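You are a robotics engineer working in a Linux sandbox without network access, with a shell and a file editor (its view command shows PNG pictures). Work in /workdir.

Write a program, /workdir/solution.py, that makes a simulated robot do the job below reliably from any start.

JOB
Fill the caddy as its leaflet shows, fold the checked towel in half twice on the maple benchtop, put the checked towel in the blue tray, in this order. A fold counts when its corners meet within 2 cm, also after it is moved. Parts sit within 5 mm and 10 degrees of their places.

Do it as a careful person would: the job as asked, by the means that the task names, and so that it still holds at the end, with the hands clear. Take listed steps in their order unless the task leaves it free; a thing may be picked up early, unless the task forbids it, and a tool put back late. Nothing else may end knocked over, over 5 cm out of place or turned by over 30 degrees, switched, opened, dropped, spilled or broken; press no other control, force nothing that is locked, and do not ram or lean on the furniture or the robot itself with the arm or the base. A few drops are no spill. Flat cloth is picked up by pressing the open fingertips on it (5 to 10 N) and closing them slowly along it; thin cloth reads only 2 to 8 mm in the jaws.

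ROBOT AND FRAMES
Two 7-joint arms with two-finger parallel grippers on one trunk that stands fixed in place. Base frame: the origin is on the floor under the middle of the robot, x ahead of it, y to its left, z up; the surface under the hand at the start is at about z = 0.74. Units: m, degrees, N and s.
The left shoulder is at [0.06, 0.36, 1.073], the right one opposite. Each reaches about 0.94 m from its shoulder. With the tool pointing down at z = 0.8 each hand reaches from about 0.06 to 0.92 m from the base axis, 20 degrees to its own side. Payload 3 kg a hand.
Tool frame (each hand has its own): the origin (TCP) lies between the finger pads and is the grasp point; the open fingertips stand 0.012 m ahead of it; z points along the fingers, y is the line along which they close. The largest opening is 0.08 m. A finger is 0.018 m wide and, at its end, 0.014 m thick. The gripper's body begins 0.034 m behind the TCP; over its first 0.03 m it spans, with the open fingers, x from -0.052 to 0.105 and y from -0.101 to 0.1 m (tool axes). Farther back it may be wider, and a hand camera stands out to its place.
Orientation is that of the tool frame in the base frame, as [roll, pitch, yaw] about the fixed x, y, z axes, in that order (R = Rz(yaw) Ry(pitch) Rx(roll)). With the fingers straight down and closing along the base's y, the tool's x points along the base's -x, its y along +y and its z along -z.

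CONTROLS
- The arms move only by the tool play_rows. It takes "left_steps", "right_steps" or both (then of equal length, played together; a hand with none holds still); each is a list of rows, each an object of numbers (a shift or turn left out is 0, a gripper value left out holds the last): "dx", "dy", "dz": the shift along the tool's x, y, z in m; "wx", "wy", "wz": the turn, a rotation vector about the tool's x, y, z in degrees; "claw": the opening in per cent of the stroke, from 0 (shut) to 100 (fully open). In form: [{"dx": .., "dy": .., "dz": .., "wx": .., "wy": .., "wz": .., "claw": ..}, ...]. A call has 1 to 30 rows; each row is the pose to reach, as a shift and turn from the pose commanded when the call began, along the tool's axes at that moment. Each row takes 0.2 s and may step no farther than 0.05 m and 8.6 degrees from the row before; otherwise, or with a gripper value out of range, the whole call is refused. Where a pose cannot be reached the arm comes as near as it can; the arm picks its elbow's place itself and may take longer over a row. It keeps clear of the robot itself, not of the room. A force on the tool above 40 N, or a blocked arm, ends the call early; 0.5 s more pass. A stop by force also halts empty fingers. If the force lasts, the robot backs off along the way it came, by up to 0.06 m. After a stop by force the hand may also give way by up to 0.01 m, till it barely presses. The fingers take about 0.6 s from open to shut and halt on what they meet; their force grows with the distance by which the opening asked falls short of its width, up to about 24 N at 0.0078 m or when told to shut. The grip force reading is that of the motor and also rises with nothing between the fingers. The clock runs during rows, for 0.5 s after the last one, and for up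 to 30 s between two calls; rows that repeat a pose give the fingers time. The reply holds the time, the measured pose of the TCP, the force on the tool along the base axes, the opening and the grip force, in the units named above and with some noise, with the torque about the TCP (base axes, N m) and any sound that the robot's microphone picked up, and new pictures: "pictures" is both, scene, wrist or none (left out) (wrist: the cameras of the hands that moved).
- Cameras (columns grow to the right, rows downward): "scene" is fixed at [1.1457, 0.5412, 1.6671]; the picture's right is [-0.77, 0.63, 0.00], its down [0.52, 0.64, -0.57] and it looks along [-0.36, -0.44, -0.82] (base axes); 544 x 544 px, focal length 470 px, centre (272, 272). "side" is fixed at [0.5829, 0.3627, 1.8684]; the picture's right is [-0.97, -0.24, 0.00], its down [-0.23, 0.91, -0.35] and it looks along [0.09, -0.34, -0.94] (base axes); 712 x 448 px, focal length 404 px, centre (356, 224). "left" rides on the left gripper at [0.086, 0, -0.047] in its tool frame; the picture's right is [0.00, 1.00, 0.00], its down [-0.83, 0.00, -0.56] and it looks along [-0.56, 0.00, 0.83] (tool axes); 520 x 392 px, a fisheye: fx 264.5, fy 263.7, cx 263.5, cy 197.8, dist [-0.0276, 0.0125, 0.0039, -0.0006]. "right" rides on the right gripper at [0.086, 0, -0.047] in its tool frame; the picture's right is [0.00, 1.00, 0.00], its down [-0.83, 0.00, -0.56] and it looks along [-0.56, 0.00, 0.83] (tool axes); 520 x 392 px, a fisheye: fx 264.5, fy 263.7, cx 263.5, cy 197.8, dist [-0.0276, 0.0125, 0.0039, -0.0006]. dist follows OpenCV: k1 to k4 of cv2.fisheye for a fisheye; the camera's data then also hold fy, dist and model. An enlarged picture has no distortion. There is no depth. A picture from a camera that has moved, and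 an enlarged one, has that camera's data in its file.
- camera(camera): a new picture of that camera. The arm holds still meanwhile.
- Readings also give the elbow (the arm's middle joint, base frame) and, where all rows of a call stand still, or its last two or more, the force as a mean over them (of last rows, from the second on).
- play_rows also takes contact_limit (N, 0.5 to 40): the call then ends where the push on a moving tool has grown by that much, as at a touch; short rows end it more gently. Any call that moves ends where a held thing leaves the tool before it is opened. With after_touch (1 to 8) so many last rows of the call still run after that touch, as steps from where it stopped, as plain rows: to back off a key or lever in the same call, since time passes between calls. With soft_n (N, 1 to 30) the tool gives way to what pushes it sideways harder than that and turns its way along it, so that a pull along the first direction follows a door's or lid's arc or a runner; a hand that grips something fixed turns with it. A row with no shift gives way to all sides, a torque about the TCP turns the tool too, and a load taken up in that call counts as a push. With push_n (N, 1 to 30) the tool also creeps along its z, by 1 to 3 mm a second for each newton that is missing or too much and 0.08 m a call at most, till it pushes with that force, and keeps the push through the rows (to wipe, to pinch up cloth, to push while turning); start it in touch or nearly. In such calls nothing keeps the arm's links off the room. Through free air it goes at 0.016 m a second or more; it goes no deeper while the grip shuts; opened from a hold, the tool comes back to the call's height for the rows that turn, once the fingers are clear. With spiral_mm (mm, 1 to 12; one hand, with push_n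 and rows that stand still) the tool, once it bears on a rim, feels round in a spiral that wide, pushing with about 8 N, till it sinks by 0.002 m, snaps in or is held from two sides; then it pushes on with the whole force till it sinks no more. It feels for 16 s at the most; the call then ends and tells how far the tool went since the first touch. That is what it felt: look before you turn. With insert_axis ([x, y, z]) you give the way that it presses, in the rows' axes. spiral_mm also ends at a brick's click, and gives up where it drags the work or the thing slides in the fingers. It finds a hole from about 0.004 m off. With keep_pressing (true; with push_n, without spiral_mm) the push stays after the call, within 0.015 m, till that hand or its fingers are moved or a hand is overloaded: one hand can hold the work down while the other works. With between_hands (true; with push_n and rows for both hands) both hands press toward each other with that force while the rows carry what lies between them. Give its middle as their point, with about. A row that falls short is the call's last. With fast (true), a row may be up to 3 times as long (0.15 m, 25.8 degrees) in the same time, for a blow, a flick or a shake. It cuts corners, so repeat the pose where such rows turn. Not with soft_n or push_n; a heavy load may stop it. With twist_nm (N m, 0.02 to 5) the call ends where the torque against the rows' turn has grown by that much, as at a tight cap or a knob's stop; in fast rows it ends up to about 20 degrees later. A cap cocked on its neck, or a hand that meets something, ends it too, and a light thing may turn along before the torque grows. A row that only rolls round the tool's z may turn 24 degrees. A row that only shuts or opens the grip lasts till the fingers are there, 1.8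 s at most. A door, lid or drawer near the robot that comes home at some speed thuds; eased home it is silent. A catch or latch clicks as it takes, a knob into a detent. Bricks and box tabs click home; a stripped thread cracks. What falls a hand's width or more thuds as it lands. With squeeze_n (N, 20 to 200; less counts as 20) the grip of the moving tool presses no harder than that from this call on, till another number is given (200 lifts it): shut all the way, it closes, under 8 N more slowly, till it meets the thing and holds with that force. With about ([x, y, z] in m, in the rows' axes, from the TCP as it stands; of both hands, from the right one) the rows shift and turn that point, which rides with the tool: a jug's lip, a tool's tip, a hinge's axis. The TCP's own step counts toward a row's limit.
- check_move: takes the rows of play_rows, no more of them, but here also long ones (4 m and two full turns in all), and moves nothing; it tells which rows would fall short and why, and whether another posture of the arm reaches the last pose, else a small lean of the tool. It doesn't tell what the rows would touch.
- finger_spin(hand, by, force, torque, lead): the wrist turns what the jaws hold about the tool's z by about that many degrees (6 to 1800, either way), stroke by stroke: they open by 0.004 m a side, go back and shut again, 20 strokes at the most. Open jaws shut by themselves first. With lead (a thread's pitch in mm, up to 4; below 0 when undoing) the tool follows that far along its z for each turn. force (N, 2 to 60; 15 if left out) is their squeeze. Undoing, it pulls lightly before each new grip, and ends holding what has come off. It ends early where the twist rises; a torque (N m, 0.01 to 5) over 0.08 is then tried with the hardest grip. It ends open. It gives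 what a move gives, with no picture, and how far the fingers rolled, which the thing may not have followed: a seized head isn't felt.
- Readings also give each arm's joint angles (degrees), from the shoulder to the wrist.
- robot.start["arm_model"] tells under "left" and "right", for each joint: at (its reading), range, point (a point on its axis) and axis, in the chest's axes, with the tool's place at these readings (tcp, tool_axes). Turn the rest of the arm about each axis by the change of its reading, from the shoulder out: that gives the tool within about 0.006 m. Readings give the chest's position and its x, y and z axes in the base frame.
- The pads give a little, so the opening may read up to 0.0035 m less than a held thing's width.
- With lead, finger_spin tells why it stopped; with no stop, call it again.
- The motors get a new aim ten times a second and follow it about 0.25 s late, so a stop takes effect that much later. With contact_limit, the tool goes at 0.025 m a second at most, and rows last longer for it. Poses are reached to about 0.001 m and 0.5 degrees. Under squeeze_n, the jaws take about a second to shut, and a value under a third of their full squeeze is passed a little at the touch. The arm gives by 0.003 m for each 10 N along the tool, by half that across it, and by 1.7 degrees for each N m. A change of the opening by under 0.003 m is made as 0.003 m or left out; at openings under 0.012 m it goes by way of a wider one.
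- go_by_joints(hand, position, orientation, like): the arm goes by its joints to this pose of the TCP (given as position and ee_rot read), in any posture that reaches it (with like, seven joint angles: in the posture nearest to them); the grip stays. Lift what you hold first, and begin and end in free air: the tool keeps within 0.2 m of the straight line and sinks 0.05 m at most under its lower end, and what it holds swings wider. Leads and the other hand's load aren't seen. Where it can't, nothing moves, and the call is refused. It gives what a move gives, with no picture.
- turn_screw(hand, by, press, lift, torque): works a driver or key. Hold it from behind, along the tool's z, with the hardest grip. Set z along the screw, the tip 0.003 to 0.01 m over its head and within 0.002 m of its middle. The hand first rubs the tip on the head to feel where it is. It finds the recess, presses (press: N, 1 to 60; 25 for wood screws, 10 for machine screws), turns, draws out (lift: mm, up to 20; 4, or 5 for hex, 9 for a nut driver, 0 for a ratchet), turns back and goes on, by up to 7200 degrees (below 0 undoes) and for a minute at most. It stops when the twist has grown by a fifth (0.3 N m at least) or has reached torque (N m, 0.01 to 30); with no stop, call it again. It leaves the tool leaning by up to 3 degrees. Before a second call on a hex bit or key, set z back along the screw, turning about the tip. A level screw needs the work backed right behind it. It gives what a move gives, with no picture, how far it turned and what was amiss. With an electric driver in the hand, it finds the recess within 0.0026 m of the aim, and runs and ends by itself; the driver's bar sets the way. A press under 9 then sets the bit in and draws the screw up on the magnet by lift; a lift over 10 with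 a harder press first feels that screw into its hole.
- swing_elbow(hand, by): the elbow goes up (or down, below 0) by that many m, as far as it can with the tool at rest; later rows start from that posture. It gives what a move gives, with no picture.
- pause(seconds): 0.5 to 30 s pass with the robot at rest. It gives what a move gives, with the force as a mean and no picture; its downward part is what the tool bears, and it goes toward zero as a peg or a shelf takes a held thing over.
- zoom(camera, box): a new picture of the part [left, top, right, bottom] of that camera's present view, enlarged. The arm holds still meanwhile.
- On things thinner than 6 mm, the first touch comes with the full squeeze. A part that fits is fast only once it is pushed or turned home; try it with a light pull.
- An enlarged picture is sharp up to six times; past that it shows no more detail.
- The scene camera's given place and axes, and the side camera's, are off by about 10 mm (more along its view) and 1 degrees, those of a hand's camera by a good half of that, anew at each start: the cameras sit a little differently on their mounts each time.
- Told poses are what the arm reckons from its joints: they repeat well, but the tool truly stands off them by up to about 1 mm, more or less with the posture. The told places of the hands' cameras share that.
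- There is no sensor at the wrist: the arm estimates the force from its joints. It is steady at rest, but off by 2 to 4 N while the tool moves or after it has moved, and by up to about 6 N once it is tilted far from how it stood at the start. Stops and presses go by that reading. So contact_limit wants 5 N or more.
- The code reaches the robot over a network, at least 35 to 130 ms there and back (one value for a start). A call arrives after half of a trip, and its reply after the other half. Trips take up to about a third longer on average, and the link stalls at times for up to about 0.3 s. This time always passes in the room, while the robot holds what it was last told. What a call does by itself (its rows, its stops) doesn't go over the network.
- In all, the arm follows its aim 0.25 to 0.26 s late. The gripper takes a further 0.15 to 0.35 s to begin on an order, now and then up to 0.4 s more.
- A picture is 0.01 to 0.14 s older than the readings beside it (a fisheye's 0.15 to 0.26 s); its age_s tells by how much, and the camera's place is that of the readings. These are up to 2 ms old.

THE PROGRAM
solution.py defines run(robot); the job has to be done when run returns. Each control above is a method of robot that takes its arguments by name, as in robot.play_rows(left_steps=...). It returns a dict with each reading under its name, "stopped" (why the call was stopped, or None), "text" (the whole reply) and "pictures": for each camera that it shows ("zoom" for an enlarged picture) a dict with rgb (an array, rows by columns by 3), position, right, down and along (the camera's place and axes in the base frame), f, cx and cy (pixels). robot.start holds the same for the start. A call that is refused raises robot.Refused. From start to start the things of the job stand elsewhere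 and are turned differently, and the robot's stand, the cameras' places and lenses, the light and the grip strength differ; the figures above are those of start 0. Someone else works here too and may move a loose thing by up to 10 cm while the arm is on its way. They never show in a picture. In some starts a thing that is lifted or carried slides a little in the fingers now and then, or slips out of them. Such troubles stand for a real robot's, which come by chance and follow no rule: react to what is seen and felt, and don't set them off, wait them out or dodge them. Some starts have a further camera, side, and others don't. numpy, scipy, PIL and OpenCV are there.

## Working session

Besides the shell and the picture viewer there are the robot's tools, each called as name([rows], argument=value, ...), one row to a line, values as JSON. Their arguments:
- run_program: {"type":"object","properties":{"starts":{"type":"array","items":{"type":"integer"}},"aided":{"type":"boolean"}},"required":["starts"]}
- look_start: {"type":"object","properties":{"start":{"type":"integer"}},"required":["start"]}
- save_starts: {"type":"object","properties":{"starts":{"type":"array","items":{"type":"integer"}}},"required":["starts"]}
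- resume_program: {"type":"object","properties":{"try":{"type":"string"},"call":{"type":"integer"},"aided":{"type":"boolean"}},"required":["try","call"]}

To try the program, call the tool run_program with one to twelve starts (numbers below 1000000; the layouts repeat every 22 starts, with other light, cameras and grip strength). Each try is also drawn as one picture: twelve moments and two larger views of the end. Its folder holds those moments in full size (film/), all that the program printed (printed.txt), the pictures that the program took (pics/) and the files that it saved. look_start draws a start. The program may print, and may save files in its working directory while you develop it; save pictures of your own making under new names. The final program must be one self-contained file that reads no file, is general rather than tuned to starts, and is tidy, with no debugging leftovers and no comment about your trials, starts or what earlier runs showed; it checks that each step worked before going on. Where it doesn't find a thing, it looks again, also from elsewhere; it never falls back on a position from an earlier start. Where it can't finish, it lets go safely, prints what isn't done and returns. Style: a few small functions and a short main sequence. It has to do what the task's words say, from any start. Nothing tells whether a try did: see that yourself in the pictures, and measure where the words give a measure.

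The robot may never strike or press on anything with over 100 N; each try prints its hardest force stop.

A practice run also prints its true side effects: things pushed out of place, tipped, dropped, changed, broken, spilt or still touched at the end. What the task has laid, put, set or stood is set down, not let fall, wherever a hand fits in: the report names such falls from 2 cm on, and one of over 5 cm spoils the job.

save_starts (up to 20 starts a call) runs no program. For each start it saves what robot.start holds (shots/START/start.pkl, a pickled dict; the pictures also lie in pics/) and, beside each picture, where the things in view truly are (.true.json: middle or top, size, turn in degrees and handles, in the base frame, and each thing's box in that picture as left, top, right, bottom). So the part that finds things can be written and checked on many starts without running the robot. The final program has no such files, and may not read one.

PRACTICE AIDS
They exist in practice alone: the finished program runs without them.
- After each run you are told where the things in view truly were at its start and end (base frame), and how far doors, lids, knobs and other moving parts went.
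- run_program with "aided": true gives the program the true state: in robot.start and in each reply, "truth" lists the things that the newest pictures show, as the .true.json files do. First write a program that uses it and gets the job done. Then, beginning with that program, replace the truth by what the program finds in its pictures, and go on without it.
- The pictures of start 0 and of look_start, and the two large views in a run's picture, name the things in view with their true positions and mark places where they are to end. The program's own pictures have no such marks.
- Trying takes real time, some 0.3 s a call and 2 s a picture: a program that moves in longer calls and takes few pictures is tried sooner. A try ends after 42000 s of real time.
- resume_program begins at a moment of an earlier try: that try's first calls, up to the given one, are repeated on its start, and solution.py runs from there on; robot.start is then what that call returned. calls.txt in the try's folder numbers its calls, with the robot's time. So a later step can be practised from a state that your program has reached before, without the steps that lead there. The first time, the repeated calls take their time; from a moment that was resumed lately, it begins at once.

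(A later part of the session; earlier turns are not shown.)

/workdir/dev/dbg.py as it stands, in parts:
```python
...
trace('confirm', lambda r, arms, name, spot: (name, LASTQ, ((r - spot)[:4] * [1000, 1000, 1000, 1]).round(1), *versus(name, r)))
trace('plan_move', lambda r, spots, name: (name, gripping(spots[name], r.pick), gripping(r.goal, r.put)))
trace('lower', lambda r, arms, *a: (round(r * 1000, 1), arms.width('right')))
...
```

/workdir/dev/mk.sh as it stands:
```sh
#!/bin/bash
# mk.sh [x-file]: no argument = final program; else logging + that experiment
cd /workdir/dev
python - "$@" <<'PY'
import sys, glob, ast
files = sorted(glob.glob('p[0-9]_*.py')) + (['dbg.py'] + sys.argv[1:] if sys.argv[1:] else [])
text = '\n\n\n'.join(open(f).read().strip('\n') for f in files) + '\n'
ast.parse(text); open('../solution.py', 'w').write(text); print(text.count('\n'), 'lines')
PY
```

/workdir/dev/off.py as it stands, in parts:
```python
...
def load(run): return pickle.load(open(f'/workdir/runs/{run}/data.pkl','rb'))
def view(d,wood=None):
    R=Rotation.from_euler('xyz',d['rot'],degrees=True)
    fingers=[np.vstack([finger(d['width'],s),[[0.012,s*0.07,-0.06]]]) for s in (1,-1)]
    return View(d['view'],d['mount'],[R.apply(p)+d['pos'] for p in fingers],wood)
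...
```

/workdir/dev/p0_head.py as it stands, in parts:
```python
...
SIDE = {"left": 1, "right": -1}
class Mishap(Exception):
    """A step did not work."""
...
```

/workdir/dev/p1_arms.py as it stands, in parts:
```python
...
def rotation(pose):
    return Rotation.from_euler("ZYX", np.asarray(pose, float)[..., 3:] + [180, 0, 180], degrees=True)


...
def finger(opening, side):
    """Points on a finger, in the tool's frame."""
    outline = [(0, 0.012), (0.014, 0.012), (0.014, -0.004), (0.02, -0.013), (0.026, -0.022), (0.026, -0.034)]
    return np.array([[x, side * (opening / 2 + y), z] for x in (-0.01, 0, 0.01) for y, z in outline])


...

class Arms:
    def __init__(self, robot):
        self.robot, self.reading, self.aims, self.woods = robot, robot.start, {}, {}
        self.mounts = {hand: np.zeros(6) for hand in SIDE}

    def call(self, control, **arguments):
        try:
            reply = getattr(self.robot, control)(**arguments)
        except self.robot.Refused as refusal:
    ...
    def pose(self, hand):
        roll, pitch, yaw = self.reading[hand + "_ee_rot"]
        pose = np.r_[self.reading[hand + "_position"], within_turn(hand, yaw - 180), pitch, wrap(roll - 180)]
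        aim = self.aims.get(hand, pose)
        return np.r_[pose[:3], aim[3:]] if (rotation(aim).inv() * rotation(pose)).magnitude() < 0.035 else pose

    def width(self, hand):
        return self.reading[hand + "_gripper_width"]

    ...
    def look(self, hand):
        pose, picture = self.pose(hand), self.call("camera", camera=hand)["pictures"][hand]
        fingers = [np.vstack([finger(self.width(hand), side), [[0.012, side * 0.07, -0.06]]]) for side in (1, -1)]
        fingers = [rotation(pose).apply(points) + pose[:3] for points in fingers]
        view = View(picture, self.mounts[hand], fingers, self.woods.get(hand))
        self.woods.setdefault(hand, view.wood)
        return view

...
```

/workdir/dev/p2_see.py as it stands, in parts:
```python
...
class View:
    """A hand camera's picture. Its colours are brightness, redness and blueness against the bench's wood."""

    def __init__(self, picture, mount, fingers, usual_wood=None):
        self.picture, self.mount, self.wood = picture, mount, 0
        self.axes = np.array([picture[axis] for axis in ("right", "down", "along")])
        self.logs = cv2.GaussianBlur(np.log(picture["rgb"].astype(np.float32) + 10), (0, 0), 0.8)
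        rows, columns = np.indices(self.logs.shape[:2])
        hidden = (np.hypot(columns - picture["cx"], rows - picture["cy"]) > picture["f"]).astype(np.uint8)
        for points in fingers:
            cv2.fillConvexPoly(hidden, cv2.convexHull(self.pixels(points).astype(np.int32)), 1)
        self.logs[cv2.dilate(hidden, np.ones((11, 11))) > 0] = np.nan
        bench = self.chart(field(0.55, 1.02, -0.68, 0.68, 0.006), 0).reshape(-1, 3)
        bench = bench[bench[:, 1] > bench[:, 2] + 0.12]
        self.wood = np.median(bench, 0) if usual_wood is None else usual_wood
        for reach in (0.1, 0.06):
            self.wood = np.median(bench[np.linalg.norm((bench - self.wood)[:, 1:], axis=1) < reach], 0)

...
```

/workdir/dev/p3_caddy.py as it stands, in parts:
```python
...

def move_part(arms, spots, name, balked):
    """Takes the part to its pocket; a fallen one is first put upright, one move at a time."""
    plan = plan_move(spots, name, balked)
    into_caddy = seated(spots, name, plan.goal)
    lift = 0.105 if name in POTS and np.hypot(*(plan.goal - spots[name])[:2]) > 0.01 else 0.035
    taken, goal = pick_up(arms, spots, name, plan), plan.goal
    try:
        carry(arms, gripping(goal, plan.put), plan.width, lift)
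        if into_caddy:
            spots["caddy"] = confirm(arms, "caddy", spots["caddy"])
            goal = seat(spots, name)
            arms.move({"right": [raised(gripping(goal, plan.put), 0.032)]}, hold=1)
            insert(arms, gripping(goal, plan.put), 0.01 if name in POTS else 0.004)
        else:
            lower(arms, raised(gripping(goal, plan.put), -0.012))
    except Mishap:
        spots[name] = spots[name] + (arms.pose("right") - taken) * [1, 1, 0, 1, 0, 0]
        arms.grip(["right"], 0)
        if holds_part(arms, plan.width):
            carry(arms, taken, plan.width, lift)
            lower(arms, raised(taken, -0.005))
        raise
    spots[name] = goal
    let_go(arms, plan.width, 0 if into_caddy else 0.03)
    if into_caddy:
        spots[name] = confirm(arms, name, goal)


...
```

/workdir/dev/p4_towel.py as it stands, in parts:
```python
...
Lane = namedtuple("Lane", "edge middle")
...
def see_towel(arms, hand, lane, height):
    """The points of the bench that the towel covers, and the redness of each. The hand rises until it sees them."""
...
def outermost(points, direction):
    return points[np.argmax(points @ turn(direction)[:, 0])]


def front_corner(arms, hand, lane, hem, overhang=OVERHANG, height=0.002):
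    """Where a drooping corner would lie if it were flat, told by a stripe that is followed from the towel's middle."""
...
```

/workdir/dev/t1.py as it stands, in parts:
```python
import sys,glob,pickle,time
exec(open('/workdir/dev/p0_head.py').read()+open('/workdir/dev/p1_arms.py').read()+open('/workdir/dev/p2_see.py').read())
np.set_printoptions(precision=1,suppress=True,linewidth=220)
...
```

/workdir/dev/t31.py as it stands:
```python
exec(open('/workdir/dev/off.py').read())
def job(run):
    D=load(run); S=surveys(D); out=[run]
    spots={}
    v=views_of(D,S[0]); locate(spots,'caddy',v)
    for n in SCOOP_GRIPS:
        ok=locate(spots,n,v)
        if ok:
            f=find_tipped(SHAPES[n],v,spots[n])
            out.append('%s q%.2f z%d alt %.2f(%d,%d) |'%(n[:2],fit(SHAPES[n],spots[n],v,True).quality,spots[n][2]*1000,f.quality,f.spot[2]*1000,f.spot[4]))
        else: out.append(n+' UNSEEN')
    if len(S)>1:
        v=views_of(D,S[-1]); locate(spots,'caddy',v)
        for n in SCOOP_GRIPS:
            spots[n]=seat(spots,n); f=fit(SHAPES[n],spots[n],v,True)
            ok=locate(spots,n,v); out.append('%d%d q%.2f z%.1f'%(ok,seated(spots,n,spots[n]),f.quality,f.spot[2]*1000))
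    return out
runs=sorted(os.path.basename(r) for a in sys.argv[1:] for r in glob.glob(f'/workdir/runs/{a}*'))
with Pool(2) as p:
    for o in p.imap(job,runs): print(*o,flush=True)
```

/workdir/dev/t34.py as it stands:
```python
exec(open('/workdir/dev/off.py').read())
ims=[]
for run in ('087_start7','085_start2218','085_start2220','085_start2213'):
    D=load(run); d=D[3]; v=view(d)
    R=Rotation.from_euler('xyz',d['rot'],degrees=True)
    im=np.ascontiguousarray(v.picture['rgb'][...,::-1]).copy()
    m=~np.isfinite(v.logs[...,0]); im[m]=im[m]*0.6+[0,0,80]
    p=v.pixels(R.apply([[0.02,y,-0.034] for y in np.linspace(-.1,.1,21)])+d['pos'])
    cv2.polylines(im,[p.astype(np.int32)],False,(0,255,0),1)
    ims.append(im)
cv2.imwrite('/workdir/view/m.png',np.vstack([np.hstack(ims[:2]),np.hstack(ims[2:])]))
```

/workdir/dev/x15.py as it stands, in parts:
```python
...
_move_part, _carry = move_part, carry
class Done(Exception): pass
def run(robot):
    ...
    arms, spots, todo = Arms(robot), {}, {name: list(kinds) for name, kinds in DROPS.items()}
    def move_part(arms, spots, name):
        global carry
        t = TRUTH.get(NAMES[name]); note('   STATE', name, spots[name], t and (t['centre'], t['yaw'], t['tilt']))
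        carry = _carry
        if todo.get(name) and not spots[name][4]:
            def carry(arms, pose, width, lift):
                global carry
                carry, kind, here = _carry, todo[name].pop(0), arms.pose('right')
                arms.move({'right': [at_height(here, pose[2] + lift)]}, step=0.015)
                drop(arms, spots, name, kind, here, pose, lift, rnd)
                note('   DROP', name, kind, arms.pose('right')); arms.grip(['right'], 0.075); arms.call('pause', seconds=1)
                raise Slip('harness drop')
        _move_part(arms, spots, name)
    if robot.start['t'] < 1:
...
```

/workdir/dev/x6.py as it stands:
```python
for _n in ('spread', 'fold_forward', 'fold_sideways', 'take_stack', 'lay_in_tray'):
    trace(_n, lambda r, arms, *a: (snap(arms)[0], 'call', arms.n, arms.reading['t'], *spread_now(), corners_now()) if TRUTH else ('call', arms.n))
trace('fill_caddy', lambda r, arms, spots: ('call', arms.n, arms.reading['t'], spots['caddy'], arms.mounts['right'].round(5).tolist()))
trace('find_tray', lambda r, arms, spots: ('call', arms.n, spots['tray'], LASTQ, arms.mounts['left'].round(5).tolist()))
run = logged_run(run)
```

View /workdir/view/m.png

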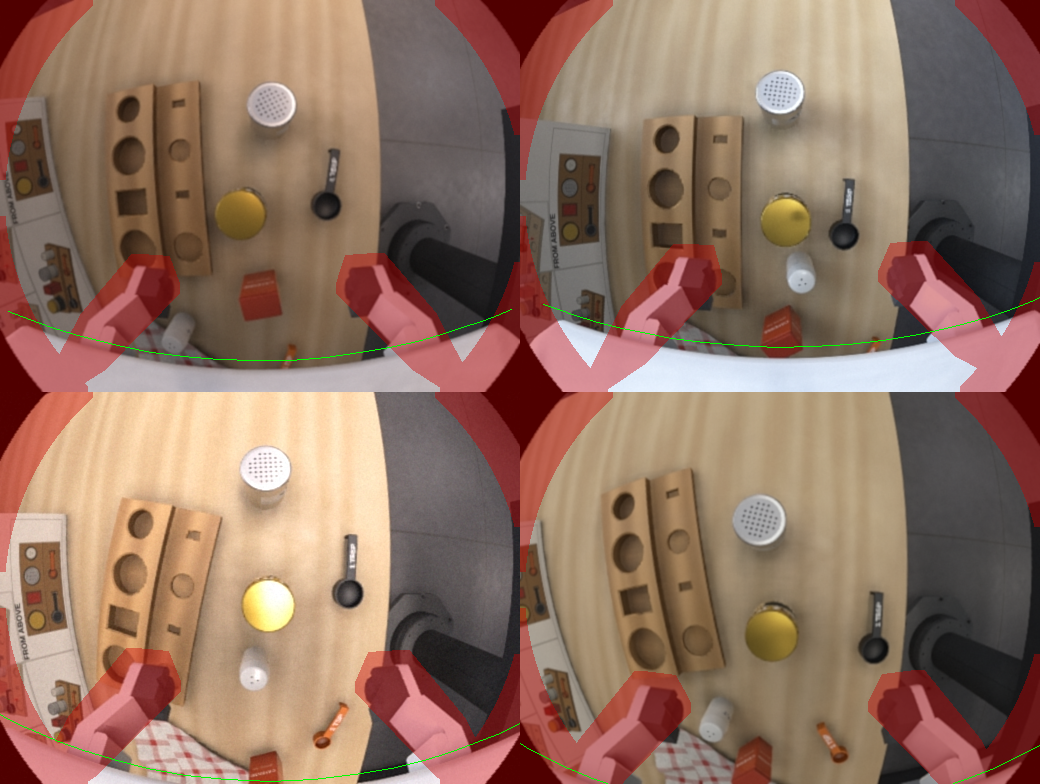

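```bash
cd /workdir && python - <<'E'
s=open('dev/p1_arms.py').read()
old=s[s.index("        fingers = [np.vstack([finger(self.width"):s.index("        self.woods.setdefault")]
new='''        blinds = [rotation(pose).apply(points) + pose[:3] for points in in_own_view(self.width(hand))]
        view = View(picture, self.mounts[hand], blinds, self.woods.get(hand))
'''
s=s.replace(old,new)
s=s.replace('''class Arms:''','''def in_own_view(opening):
    """The pieces of a gripper that its camera sees, as points in the tool's frame."""
    body = [[*product((-0.02, 0.017), (y, y + 0.04), [-0.034])] for y in np.linspace(-0.1, 0.06, 5)]
    return body + [np.vstack([finger(opening, side), [0.012, side * 0.07, -0.06]]) for side in (1, -1)]


class Arms:''')
open('dev/p1_arms.py','w').write(s)
s=open('dev/p2_see.py').read()
s=s.replace("mount, fingers, usual_wood","mount, blinds, usual_wood").replace("for points in fingers:","for points in blinds:")
open('dev/p2_see.py','w').write(s)
s=open('dev/off.py').read()
s=s.replace("fingers=[np.vstack([finger(d['width'],s),[[0.012,s*0.07,-0.06]]]) for s in (1,-1)]","fingers=in_own_view(d['width'])")
open('dev/off.py','w').write(s)
s=open('dev/x15.py').read()
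s=s.replace("def move_part(arms, spots, name):","def move_part(arms, spots, name, balked):").replace("_move_part(arms, spots, name)","_move_part(arms, spots, name, balked)").replace("if todo.get(name) and not spots[name][4]:","if todo.get(name) and not spots[name][2] and not balked:")
open('dev/x15.py','w').write(s)
s=open('dev/dbg.py').read()
s=s.replace("lambda r, spots, name: (name, gripping","lambda r, spots, name, *a: (name, gripping")
open('dev/dbg.py','w').write(s)
E
python dev/t34.py; cp view/m.png view/m2.png; python dev/t31.py 087_start7 085_start2218 085_start2220 085_start2214; sed -n 1,40p dev/t29.py
```

```text
085_start2214 ta q0.83 z0 alt 0.54(20,180) | te q0.68 z0 alt 0.48(9,90) | 11 q0.69 z4.3 11 q0.46 z3.8
085_start2218 ta q0.92 z0 alt 0.52(20,180) | te q0.84 z0 alt 0.44(15,180) | 11 q0.66 z5.2 11 q0.49 z6.0
085_start2220 ta q0.84 z0 alt 0.59(20,180) | te q0.59 z0 alt 0.45(9,90) | 11 q0.67 z3.8 11 q0.52 z3.6
087_start7 ta q0.87 z0 alt 0.44(20,180) | te q0.63 z0 alt 0.60(15,180) | 11 q0.53 z4.1 10 q0.04 z-2.6
import pickle,numpy as np
np.set_printoptions(precision=2,suppress=True,linewidth=200)
R=pickle.load(open('res87.pkl','rb')); cls=np.array([0,1,1,2,1,1,2])
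for n in (7,4):
  print('stances',n)
  for name in ('tablespoon','teaspoon'):
    for c in (0,1,2):
      for on in (0,1):
        M=np.array([r['scores'][:n][cls[:n]==c].max(0)-r['scores'][:n][cls[:n]!=c].max(0) for r in R if r['name']==name and round(r['t']['tilt']/90)==c and r['t']['tilt']%90==0 and (r['t']['foot_top_z'][0]>0.743)==on])
        if len(M): print(name,c,'caddy' if on else 'bench',len(M),'min',M.min(0),'mean',M.mean(0))
for r in R:
    c=round(r['t']['tilt']/90); m=r['scores'][cls==c].max(0)-r['scores'][cls!=c].max(0)
    if (m[0]<0.09 and r['t']['foot_top_z'][0]<0.743) or m[3]<0 or r['t']['tilt']%90: print(r['run'],r['idx'][0],r['name'],r['t']['centre'],r['t']['yaw'],r['t']['tilt'],'err',(r['spots'][0,:3]-[*r['t']['centre'][:2],r['t']['foot_top_z'][0]-.74])*1000,r['spots'][0,3].round(),'q',r['scores'][:,0],'r2',r['scores'][:4,3])
```

View /workdir/view/m2.png

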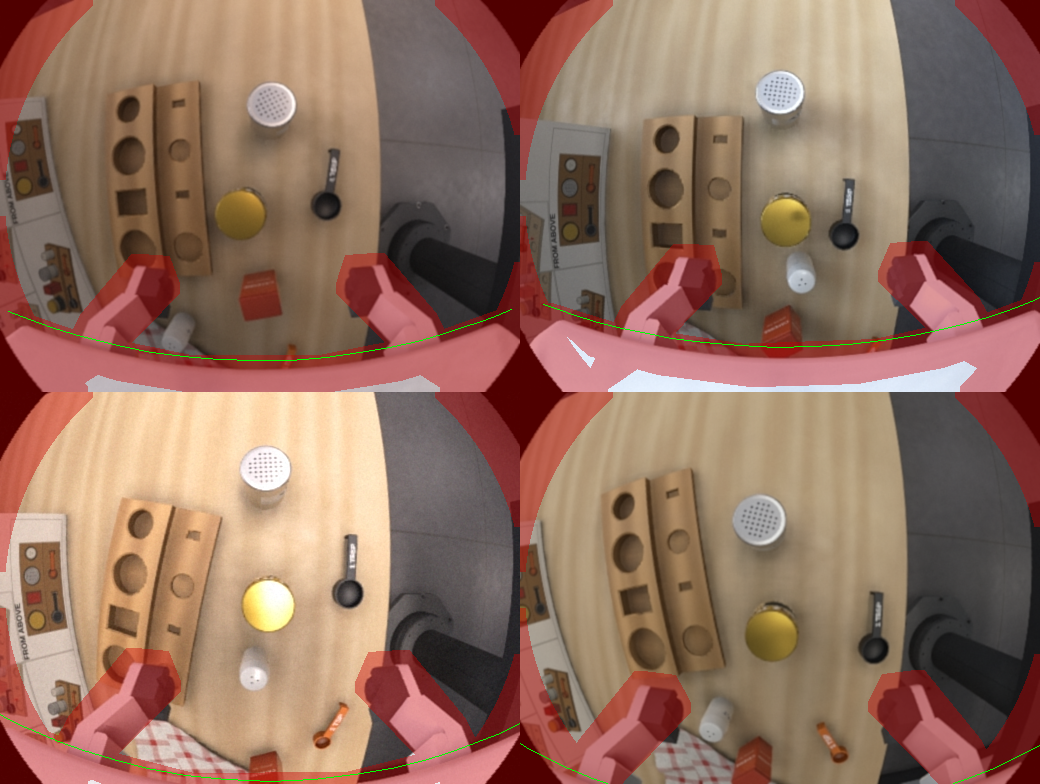

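```bash
cd /workdir && sed -i 's/product((-0.02, 0.017), (y, y + 0.04), \[-0.034\])/product([0.013], (y, y + 0.04), (-0.034, -0.06))/' dev/p1_arms.py && grep -n "0.013\]" dev/p1_arms.py && cat > dev/t35.py <<'E'
exec(open('/workdir/dev/off.py').read())
full=in_own_view
class A:
    def look(s,h): return view(s.d,s.w[h])
    def move(s,*a,**k): raise Mishap('rise')
    def pose(s,h): return np.zeros(6)
for run in sorted(glob.glob('/workdir/runs/085_*'))[:12:2]:
    D=load(os.path.basename(run)); a=A(); a.w={}; out=[]
    for d in D:
        if d['cam'] in SIDE and d['cam'] not in a.w: a.w[d['cam']]=view(d).wood
    lane=Lane(0.53,0.05)
    for d in D:
        if d['tag'] in ('drag','see_corner','pinch_corner'):
            a.d=d; r=[]
            for in_own_view in (full,lambda o: full(o)[5:]):
                r.append(front_corner(a,d['cam'],lane,'other') if d['tag']!='pinch_corner' else outermost(see_towel(a,d['cam'],lane,0.002)[0],135 if d['cam']=='right' else 65 if 'spread' in d['who'] else -45))
            out.append(round(float(np.abs(r[0]-r[1]).max()*1000),1))
    print(run[-4:],out)
E
python dev/t35.py; dev/mk.sh x15.py x6.py
```

```text
48:    body = [[*product([0.013], (y, y + 0.04), (-0.034, -0.06))] for y in np.linspace(-0.1, 0.06, 5)]
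2200 [0.0, 0.0, 0.0, 0.0, 0.0, 0.0, 0.0, 0.0, 0.0, 0.0, 0.0, 0.0, 0.0, 0.0, 0.0, 0.0, 0.0, 0.0, 0.0, 0.0, 0.0, 0.0, 0.0, 0.0, 0.0]
2212 [0.0, 0.0, 0.0, 0.0, 0.0, 0.0, 0.0, 0.0, 0.0, 0.0, 0.0, 0.0, 0.0, 0.0, 0.0, 0.0, 0.0, 0.0, 0.0, 0.0, 0.0, 0.0, 0.0, 0.0, 0.0]
2214 [0.0, 0.0, 0.0, 0.0, 0.0, 0.0, 0.0, 0.0, 0.0, 0.0, 0.0, 0.0, 0.0, 0.0, 0.0, 0.0, 0.0, 0.0, 0.0, 0.0, 0.0, 0.0, 0.0, 0.0, 0.0, 0.0, 0.0, 0.0, 0.0]
2216 []
2218 [0.0, 0.0, 0.0, 0.0, 0.0, 0.0, 0.0, 0.0, 0.0, 0.0, 0.0, 0.0, 0.0, 0.0, 0.0, 0.0, 0.0, 0.0, 0.0, 0.0, 0.0, 0.0, 0.0, 0.0, 0.0]
2220 [0.0, 0.0, 0.0, 0.0, 0.0, 0.0, 0.0, 0.0, 0.0, 0.0, 0.0, 0.0, 0.0, 0.0, 0.0, 0.0, 0.0]
1234 lines
```

run_program(starts=[1,2,4,5,7,8,10,16], aided=true)

```text
start 1: the program ran to its end; ended at 1577 s after 527 calls; force stops 0; side effects: none; picture: runs/088_start1/film.png
truly, at the start (base frame, m): seasoning caddy middle [0.838, -0.261, 0.753], turned -85.0 degrees; wholegrain mustard pot middle [0.705, -0.28, 0.778], turned -72.0 degrees; cayenne tin middle [0.695, -0.071, 0.779], turned -66.0 degrees; cornstarch shaker middle [0.713, -0.38, 0.783], turned -80.0 degrees; small salt shaker middle [0.694, -0.204, 0.774], turned -77.0 degrees; tablespoon scoop middle [0.626, -0.34, 0.75], turned -76.0 degrees; teaspoon scoop middle [0.616, -0.163, 0.748], turned -85.0 degrees; checked towel middle [0.767, 0.066, 0.745], its own corners [[0.588, 0.21, 0.744], [0.809, 0.107, 0.763], [0.916, -0.11, 0.741], [0.9, 0.207, 0.741]], 65% lying open; maple benchtop top [0.93, 0.0, 0.74], turned -90.0 degrees; linen tray top [0.862, 0.413, 0.744], turned -119.0 degrees
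truly, at the end (base frame, m): seasoning caddy middle [0.838, -0.261, 0.753], turned -85.0 degrees; wholegrain mustard pot middle [0.859, -0.169, 0.784], turned -66.0 degrees; cayenne tin middle [0.866, -0.233, 0.785], turned 96.0 degrees; cornstarch shaker middle [0.871, -0.295, 0.789], turned -84.0 degrees; small salt shaker middle [0.878, -0.357, 0.78], turned -81.0 degrees; tablespoon scoop middle [0.793, -0.2, 0.756], turned -85.0 degrees; teaspoon scoop middle [0.795, -0.319, 0.76], turned -92.0 degrees; checked towel middle [0.767, 0.066, 0.745], its own corners [[0.588, 0.21, 0.744], [0.809, 0.107, 0.763], [0.916, -0.11, 0.741], [0.9, 0.207, 0.741]], 65% lying open; maple benchtop top [0.93, 0.0, 0.74], turned -90.0 degrees; linen tray top [0.862, 0.413, 0.744], turned -119.0 degrees; seasoning leaflet middle [1.153, -0.279, 0.873], turned -75.0 degrees
Looking again: harness drop.
Looking again: harness drop.
Looking again: harness drop.
Looking again: something is in the way to the tablespoon.
Looking again: harness drop.
Looking again: something is in the way to the teaspoon.
Looking again: something is in the way to the teaspoon.
Looking again: something is in the way to the teaspoon.
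Looking again: something is in the way to the teaspoon.
Looking again: something is in the way to the teaspoon.
Looking again: something is in the way to the teaspoon.
Looking again: something is in the way to the teaspoon.
Looking again: something is in the way to the teaspoon.
Looking again: something is in the way to the teaspoon.
Looking again: something is in the way to the teaspoon.
Looking again: something is in the way to the teaspoon.
Looking again: something is in the way to the teaspoon.
Looking again: something is in the way to the teaspoon.
Looking again: something is in the way to the teaspoon.
Looking again: something is in the way to the teaspoon.
Looking again: something is in the way to the teaspoon.
Looking again: something is in the way to the teaspoon.
FAILED not in the caddy: teaspoon
real 2487 sim 1576.5

start 2: the program ran to its end; ended at 1651 s after 603 calls; force stops 0; side effects: none; picture: runs/088_start2/film.png
truly, at the start (base frame, m): seasoning caddy middle [0.846, -0.319, 0.753], turned -87.0 degrees; wholegrain mustard pot middle [0.698, -0.28, 0.778], turned -85.0 degrees; cayenne tin middle [0.778, -0.135, 0.779], turned -55.0 degrees; cornstarch shaker middle [0.716, -0.409, 0.783], turned -77.0 degrees; small salt shaker middle [0.7, -0.209, 0.774], turned -97.0 degrees; tablespoon scoop middle [0.637, -0.378, 0.75], turned -100.0 degrees; teaspoon scoop middle [0.608, -0.05, 0.748], turned -96.0 degrees; checked towel middle [0.767, 0.066, 0.745], its own corners [[0.588, 0.21, 0.744], [0.809, 0.107, 0.763], [0.916, -0.11, 0.741], [0.9, 0.207, 0.741]], 65% lying open; maple benchtop top [0.93, 0.0, 0.74], turned -90.0 degrees; linen tray top [0.789, 0.417, 0.744], turned -80.0 degrees
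truly, at the end (base frame, m): seasoning caddy middle [0.846, -0.319, 0.753], turned -87.0 degrees; wholegrain mustard pot middle [0.872, -0.227, 0.784], turned -81.0 degrees; cayenne tin middle [0.876, -0.291, 0.785], turned 93.0 degrees; cornstarch shaker middle [0.877, -0.354, 0.789], turned -7.0 degrees; small salt shaker middle [0.88, -0.417, 0.78], turned -8.0 degrees; tablespoon scoop middle [0.805, -0.257, 0.756], turned -87.0 degrees; teaspoon scoop middle [0.794, -0.343, 0.76], turned -99.0 degrees; checked towel middle [0.767, 0.066, 0.745], its own corners [[0.588, 0.21, 0.744], [0.809, 0.107, 0.763], [0.916, -0.11, 0.741], [0.9, 0.207, 0.741]], 65% lying open; maple benchtop top [0.93, 0.0, 0.74], turned -90.0 degrees; linen tray top [0.789, 0.417, 0.744], turned -80.0 degrees; seasoning leaflet middle [1.088, -0.318, 0.873], turned -86.0 degrees; blue tray middle [0.789, 0.417, 0.75], turned -80.0 degrees
Looking again: something has slipped out of the jaws.
Looking again: something has slipped out of the jaws.
Looking again: the salt shaker is not where it should be.
Looking again: the hand cannot get at the salt shaker.
Looking again: the salt shaker has moved.
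Looking again: the fingers missed the salt shaker.
Looking again: the fingers missed the salt shaker.
Looking again: the fingers missed the salt shaker.
Looking again: the fingers missed the salt shaker.
Looking again: the salt shaker has moved.
Looking again: the fingers missed the salt shaker.
Looking again: the fingers missed the salt shaker.
Looking again: the fingers missed the salt shaker.
Looking again: the salt shaker has moved.
Looking again: the salt shaker is not where it should be.
Looking again: harness drop.
Looking again: harness drop.
Looking again: harness drop.
Looking again: harness drop.
FAILED not in the caddy: tablespoon, teaspoon
real 2576 sim 1651.4

start 4: the program ran to its end; ended at 1645 s after 592 calls; force stops 0; side effects: none; picture: runs/088_start4/film.png
truly, at the start (base frame, m): seasoning caddy middle [0.836, -0.271, 0.753], turned -96.0 degrees; wholegrain mustard pot middle [0.702, -0.275, 0.778], turned -77.0 degrees; cayenne tin middle [0.716, -0.082, 0.779], turned -62.0 degrees; cornstarch shaker middle [0.694, -0.387, 0.783], turned -89.0 degrees; small salt shaker middle [0.63, -0.093, 0.774], turned -111.0 degrees; tablespoon scoop middle [0.604, -0.325, 0.75], turned -93.0 degrees; teaspoon scoop middle [0.629, -0.172, 0.748], turned -95.0 degrees; checked towel middle [0.767, 0.066, 0.745], its own corners [[0.588, 0.21, 0.744], [0.809, 0.107, 0.763], [0.916, -0.11, 0.741], [0.9, 0.207, 0.741]], 65% lying open; maple benchtop top [0.93, 0.0, 0.74], turned -90.0 degrees; linen tray top [0.745, 0.35, 0.744], turned -94.0 degrees; blue tray middle [0.745, 0.35, 0.75], turned -94.0 degrees
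truly, at the end (base frame, m): seasoning caddy middle [0.836, -0.271, 0.753], turned -96.0 degrees; wholegrain mustard pot middle [0.877, -0.186, 0.784], turned -70.0 degrees; cayenne tin middle [0.868, -0.25, 0.785], turned 84.0 degrees; cornstarch shaker middle [0.862, -0.31, 0.789], turned -84.0 degrees; small salt shaker middle [0.854, -0.373, 0.78], turned -107.0 degrees; tablespoon scoop middle [0.804, -0.202, 0.756], turned -97.0 degrees; teaspoon scoop middle [0.79, -0.328, 0.754], turned -96.0 degrees; checked towel middle [0.767, 0.066, 0.745], its own corners [[0.588, 0.21, 0.744], [0.809, 0.107, 0.763], [0.916, -0.11, 0.741], [0.9, 0.207, 0.741]], 65% lying open; maple benchtop top [0.93, 0.0, 0.74], turned -90.0 degrees; linen tray top [0.745, 0.35, 0.744], turned -94.0 degrees; blue tray middle [0.745, 0.35, 0.75], turned -94.0 degrees
Looking again: the mustard pot is not where it should be.
Looking again: harness drop.
Looking again: something is in the way to the tablespoon.
Looking again: something is in the way to the tablespoon.
Looking again: something is in the way to the tablespoon.
Looking again: something is in the way to the tablespoon.
Looking again: something has slipped out of the jaws.
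Looking again: harness drop.
Looking again: the tablespoon is not where it should be.
Looking again: something has slipped out of the jaws.
Looking again: harness drop.
Looking again: harness drop.
Looking again: harness drop.
Looking again: harness drop.
real 2491 sim 1645.0

start 5: the program ran to its end; ended at 1671 s after 587 calls; force stops 0; side effects: none; picture: runs/088_start5/film.png
truly, at the start (base frame, m): seasoning caddy middle [0.848, -0.282, 0.753], turned -81.0 degrees; wholegrain mustard pot middle [0.704, -0.285, 0.778], turned -104.0 degrees; cayenne tin middle [0.664, -0.042, 0.779], turned -100.0 degrees; cornstarch shaker middle [0.664, -0.399, 0.783], turned -84.0 degrees; small salt shaker middle [0.723, -0.211, 0.774], turned -81.0 degrees; tablespoon scoop middle [0.582, -0.285, 0.75], turned -104.0 degrees; teaspoon scoop middle [0.651, -0.176, 0.748], turned -73.0 degrees; checked towel middle [0.767, 0.067, 0.745], its own corners [[0.588, 0.21, 0.744], [0.809, 0.107, 0.763], [0.916, -0.11, 0.741], [0.9, 0.208, 0.741]], 65% lying open; maple benchtop top [0.93, 0.0, 0.74], turned -90.0 degrees; linen tray top [0.749, 0.403, 0.744], turned -82.0 degrees; blue tray middle [0.749, 0.403, 0.75], turned -82.0 degrees
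truly, at the end (base frame, m): seasoning caddy middle [0.849, -0.281, 0.753], turned -81.0 degrees; wholegrain mustard pot middle [0.865, -0.188, 0.784], turned -105.0 degrees; cayenne tin middle [0.876, -0.25, 0.785], turned 99.0 degrees; cornstarch shaker middle [0.886, -0.312, 0.789], turned -85.0 degrees; small salt shaker middle [0.894, -0.375, 0.78], turned -81.0 degrees; tablespoon scoop middle [0.8, -0.224, 0.756], turned -82.0 degrees; teaspoon scoop middle [0.804, -0.331, 0.76], turned -91.0 degrees; checked towel middle [0.767, 0.067, 0.745], its own corners [[0.588, 0.21, 0.744], [0.809, 0.107, 0.763], [0.916, -0.11, 0.741], [0.9, 0.208, 0.741]], 65% lying open; maple benchtop top [0.93, 0.0, 0.74], turned -90.0 degrees; linen tray top [0.749, 0.403, 0.744], turned -82.0 degrees; seasoning leaflet middle [1.12, -0.216, 0.873], turned -83.0 degrees; blue tray middle [0.749, 0.403, 0.75], turned -82.0 degrees
Looking again: harness drop.
Looking again: the fingers missed the tablespoon.
Looking again: something is in the way to the tablespoon.
Looking again: something is in the way to the tablespoon.
Looking again: something is in the way to the tablespoon.
Looking again: something is in the way to the tablespoon.
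Looking again: harness drop.
Looking again: harness drop.
Looking again: harness drop.
Looking again: something is in the way to the teaspoon.
Looking again: something is in the way to the teaspoon.
FAILED not in the caddy: teaspoon
real 2677 sim 1671.3

start 7: the program ran to its end; ended at 1698 s after 550 calls; force stops 0; side effects: none; picture: runs/088_start7/film.png
truly, at the start (base frame, m): seasoning caddy middle [0.837, -0.329, 0.753], turned -87.0 degrees; wholegrain mustard pot middle [0.716, -0.293, 0.778], turned -95.0 degrees; cayenne tin middle [0.696, -0.191, 0.779], turned -79.0 degrees; cornstarch shaker middle [0.683, -0.403, 0.783], turned -62.0 degrees; small salt shaker middle [0.812, -0.12, 0.774], turned -103.0 degrees; tablespoon scoop middle [0.609, -0.322, 0.75], turned -99.0 degrees; teaspoon scoop middle [0.662, -0.043, 0.748], turned -107.0 degrees; checked towel middle [0.767, 0.066, 0.745], its own corners [[0.588, 0.21, 0.744], [0.809, 0.107, 0.763], [0.916, -0.11, 0.741], [0.9, 0.207, 0.741]], 65% lying open; maple benchtop top [0.93, 0.0, 0.74], turned -90.0 degrees; linen tray top [0.757, 0.422, 0.744], turned -62.0 degrees
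truly, at the end (base frame, m): seasoning caddy middle [0.837, -0.329, 0.753], turned -87.0 degrees; wholegrain mustard pot middle [0.862, -0.237, 0.784], turned -92.0 degrees; cayenne tin middle [0.865, -0.302, 0.785], turned 93.0 degrees; cornstarch shaker middle [0.869, -0.365, 0.789], turned -59.0 degrees; small salt shaker middle [0.872, -0.427, 0.78], turned -110.0 degrees; tablespoon scoop middle [0.794, -0.267, 0.756], turned -88.0 degrees; teaspoon scoop middle [0.798, -0.389, 0.76], turned -62.0 degrees; checked towel middle [0.767, 0.066, 0.745], its own corners [[0.588, 0.21, 0.744], [0.809, 0.107, 0.763], [0.916, -0.11, 0.741], [0.9, 0.207, 0.741]], 65% lying open; maple benchtop top [0.93, 0.0, 0.74], turned -90.0 degrees; linen tray top [0.757, 0.422, 0.744], turned -62.0 degrees; seasoning leaflet middle [1.103, -0.259, 0.873], turned -73.0 degrees; blue tray middle [0.757, 0.422, 0.75], turned -62.0 degrees
Looking again: the tablespoon is not where it should be.
Looking again: harness drop.
Looking again: harness drop.
Looking again: harness drop.
Looking again: harness drop.
Looking again: the teaspoon has moved.
Looking again: something is in the way to the teaspoon.
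Looking again: something is in the way to the teaspoon.
Looking again: something is in the way to the teaspoon.
Looking again: something is in the way to the teaspoon.
Looking again: something is in the way to the teaspoon.
Looking again: something is in the way to the teaspoon.
Looking again: something is in the way to the teaspoon.
Looking again: something is in the way to the teaspoon.
Looking again: something is in the way to the teaspoon.
Looking again: something is in the way to the teaspoon.
Looking again: something is in the way to the teaspoon.
Looking again: something is in the way to the teaspoon.
Looking again: something is in the way to the teaspoon.
Looking again: something is in the way to the teaspoon.
FAILED not in the caddy: teaspoon
real 2637 sim 1697.7

start 8: the program ran to its end; ended at 1023 s after 322 calls; force stops 0; side effects: none; picture: runs/088_start8/film.png
truly, at the start (base frame, m): seasoning caddy middle [0.836, -0.345, 0.753], turned -82.0 degrees; wholegrain mustard pot middle [0.785, -0.16, 0.778], turned -90.0 degrees; cayenne tin middle [0.701, -0.166, 0.779], turned -105.0 degrees; cornstarch shaker middle [0.674, -0.402, 0.783], turned -63.0 degrees; small salt shaker middle [0.698, -0.263, 0.774], turned -95.0 degrees; tablespoon scoop middle [0.581, -0.304, 0.75], turned -91.0 degrees; teaspoon scoop middle [0.572, -0.102, 0.748], turned -85.0 degrees; checked towel middle [0.767, 0.066, 0.745], its own corners [[0.588, 0.21, 0.744], [0.809, 0.107, 0.763], [0.916, -0.11, 0.741], [0.9, 0.207, 0.741]], 65% lying open; maple benchtop top [0.93, 0.0, 0.74], turned -90.0 degrees; linen tray top [0.836, 0.436, 0.744], turned -103.0 degrees
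truly, at the end (base frame, m): seasoning caddy middle [0.836, -0.345, 0.753], turned -82.0 degrees; wholegrain mustard pot middle [0.793, -0.07, 0.767], turned -2.0 degrees; cayenne tin middle [0.701, -0.166, 0.779], turned -105.0 degrees; cornstarch shaker middle [0.674, -0.402, 0.783], turned -63.0 degrees; small salt shaker middle [0.698, -0.263, 0.774], turned -95.0 degrees; tablespoon scoop middle [0.581, -0.304, 0.75], turned -91.0 degrees; teaspoon scoop middle [0.572, -0.102, 0.748], turned -85.0 degrees; checked towel middle [0.767, 0.067, 0.745], its own corners [[0.588, 0.21, 0.744], [0.809, 0.107, 0.763], [0.915, -0.111, 0.741], [0.9, 0.207, 0.741]], 65% lying open; maple benchtop top [0.93, 0.0, 0.74], turned -90.0 degrees; linen tray top [0.836, 0.436, 0.744], turned -103.0 degrees; seasoning leaflet middle [1.131, -0.185, 0.873], turned -73.0 degrees; blue tray middle [0.836, 0.436, 0.75], turned -103.0 degrees
Looking again: something has slipped out of the jaws.
Looking again: the caddy or the mustard pot was not seen.
Looking again: the caddy or the mustard pot was not seen.
Looking again: the caddy or the mustard pot was not seen.
Looking again: the caddy or the mustard pot was not seen.
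Looking again: the caddy or the mustard pot was not seen.
Looking again: the caddy or the mustard pot was not seen.
Looking again: the caddy or the mustard pot was not seen.
Looking again: the caddy or the mustard pot was not seen.
Looking again: the caddy or the mustard pot was not seen.
Looking again: the caddy or the mustard pot was not seen.
Looking again: the caddy or the mustard pot was not seen.
Looking again: the caddy or the mustard pot was not seen.
Looking again: the caddy or the mustard pot was not seen.
Looking again: the caddy or the mustard pot was not seen.
Looking again: the caddy or the mustard pot was not seen.
Looking again: the caddy or the mustard pot was not seen.
Looking again: the caddy or the mustard pot was not seen.
Looking again: the caddy or the mustard pot was not seen.
Looking again: the caddy or the mustard pot was not seen.
Looking again: the caddy or the mustard pot was not seen.
Looking again: the caddy or the mustard pot was not seen.
Looking again: the caddy or the mustard pot was not seen.
Looking again: the caddy or the mustard pot was not seen.
FAILED not in the caddy: mustard pot, cayenne tin, cornstarch shaker, salt shaker, tablespoon, teaspoon
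real 1736 sim 1022.5

start 10: the program ran to its end; ended at 1464 s after 521 calls; force stops 0; side effects: none; picture: runs/088_start10/film.png
truly, at the start (base frame, m): seasoning caddy middle [0.854, -0.351, 0.753], turned -99.0 degrees; wholegrain mustard pot middle [0.697, -0.291, 0.778], turned -103.0 degrees; cayenne tin middle [0.721, -0.172, 0.779], turned -51.0 degrees; cornstarch shaker middle [0.711, -0.374, 0.783], turned -102.0 degrees; small salt shaker middle [0.793, -0.12, 0.774], turned -110.0 degrees; tablespoon scoop middle [0.61, -0.28, 0.75], turned -79.0 degrees; teaspoon scoop middle [0.629, -0.079, 0.748], turned -57.0 degrees; checked towel middle [0.767, 0.066, 0.745], its own corners [[0.588, 0.21, 0.744], [0.809, 0.107, 0.763], [0.916, -0.11, 0.741], [0.9, 0.207, 0.741]], 65% lying open; maple benchtop top [0.93, 0.0, 0.74], turned -90.0 degrees; linen tray top [0.713, 0.406, 0.744], turned -87.0 degrees; blue tray middle [0.713, 0.406, 0.75], turned -87.0 degrees
truly, at the end (base frame, m): seasoning caddy middle [0.855, -0.35, 0.753], turned -99.0 degrees; wholegrain mustard pot middle [0.898, -0.266, 0.784], turned -81.0 degrees; cayenne tin middle [0.888, -0.33, 0.785], turned 81.0 degrees; cornstarch shaker middle [0.879, -0.392, 0.789], turned -102.0 degrees; small salt shaker middle [0.869, -0.454, 0.78], turned -109.0 degrees; tablespoon scoop middle [0.826, -0.281, 0.756], turned -100.0 degrees; teaspoon scoop middle [0.803, -0.405, 0.757], turned -105.0 degrees; checked towel middle [0.767, 0.066, 0.745], its own corners [[0.588, 0.21, 0.744], [0.809, 0.107, 0.763], [0.916, -0.11, 0.741], [0.9, 0.207, 0.741]], 65% lying open; maple benchtop top [0.93, 0.0, 0.74], turned -90.0 degrees; linen tray top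 [0.713, 0.406, 0.744], turned -87.0 degrees; blue tray middle [0.713, 0.406, 0.75], turned -87.0 degrees; seasoning leaflet middle [1.152, -0.312, 0.873], turned -74.0 degrees
Looking again: harness drop.
Looking again: harness drop.
Looking again: the tablespoon is not where it should be.
Looking again: harness drop.
Looking again: harness drop.
Looking again: something is in the way to the teaspoon.
Looking again: something is in the way to the teaspoon.
Looking again: something is in the way to the teaspoon.
Looking again: something is in the way to the teaspoon.
Looking again: something is in the way to the teaspoon.
Looking again: something is in the way to the teaspoon.
Looking again: something is in the way to the teaspoon.
Looking again: something is in the way to the teaspoon.
Looking again: something is in the way to the teaspoon.
Looking again: something is in the way to the teaspoon.
Looking again: something is in the way to the teaspoon.
Looking again: something is in the way to the teaspoon.
Looking again: something is in the way to the teaspoon.
Looking again: something is in the way to the teaspoon.
Looking again: something is in the way to the teaspoon.
Looking again: something is in the way to the teaspoon.
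Looking again: something is in the way to the teaspoon.
Looking again: something is in the way to the teaspoon.
FAILED not in the caddy: teaspoon
real 2285 sim 1464.0

start 16: the program ran to its end; ended at 1630 s after 573 calls; force stops 0; side effects: none; picture: runs/088_start16/film.png
truly, at the start (base frame, m): seasoning caddy middle [0.857, -0.326, 0.753], turned -75.0 degrees; wholegrain mustard pot middle [0.697, -0.275, 0.778], turned -86.0 degrees; cayenne tin middle [0.673, -0.079, 0.779], turned -98.0 degrees; cornstarch shaker middle [0.681, -0.409, 0.783], turned -89.0 degrees; small salt shaker middle [0.714, -0.198, 0.774], turned -81.0 degrees; tablespoon scoop middle [0.58, -0.286, 0.75], turned -93.0 degrees; teaspoon scoop middle [0.587, -0.128, 0.748], turned -72.0 degrees; checked towel middle [0.767, 0.067, 0.745], its own corners [[0.588, 0.21, 0.744], [0.809, 0.107, 0.763], [0.916, -0.11, 0.741], [0.9, 0.208, 0.741]], 65% lying open; maple benchtop top [0.93, 0.0, 0.74], turned -90.0 degrees; linen tray top [0.806, 0.4, 0.744], turned -111.0 degrees
truly, at the end (base frame, m): seasoning caddy middle [0.858, -0.325, 0.753], turned -75.0 degrees; wholegrain mustard pot middle [0.862, -0.23, 0.784], turned -90.0 degrees; cayenne tin middle [0.881, -0.294, 0.785], turned 105.0 degrees; cornstarch shaker middle [0.897, -0.353, 0.789], turned -95.0 degrees; small salt shaker middle [0.913, -0.413, 0.78], turned -86.0 degrees; tablespoon scoop middle [0.803, -0.274, 0.756], turned -75.0 degrees; teaspoon scoop middle [0.708, -0.309, 0.75], turned 1.0 degrees; checked towel middle [0.767, 0.067, 0.745], its own corners [[0.588, 0.21, 0.744], [0.809, 0.107, 0.763], [0.916, -0.11, 0.741], [0.9, 0.208, 0.741]], 65% lying open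; maple benchtop top [0.93, 0.0, 0.74], turned -90.0 degrees; linen tray top [0.806, 0.4, 0.744], turned -111.0 degrees; seasoning leaflet middle [1.085, -0.353, 0.873], turned -85.0 degrees; blue tray middle [0.806, 0.4, 0.75], turned -111.0 degrees
Looking again: the cornstarch shaker is not where it should be.
Looking again: harness drop.
Looking again: harness drop.
Looking again: harness drop.
Looking again: harness drop.
Looking again: something is in the way to the teaspoon.
Looking again: something is in the way to the teaspoon.
Looking again: something is in the way to the teaspoon.
Looking again: something is in the way to the teaspoon.
Looking again: something is in the way to the teaspoon.
Looking again: something is in the way to the teaspoon.
Looking again: something is in the way to the teaspoon.
Looking again: something is in the way to the teaspoon.
Looking again: something is in the way to the teaspoon.
Looking again: something is in the way to the teaspoon.
Looking again: harness drop.
Looking again: harness drop.
FAILED not in the caddy: teaspoon
real 2451 sim 1630.3
```

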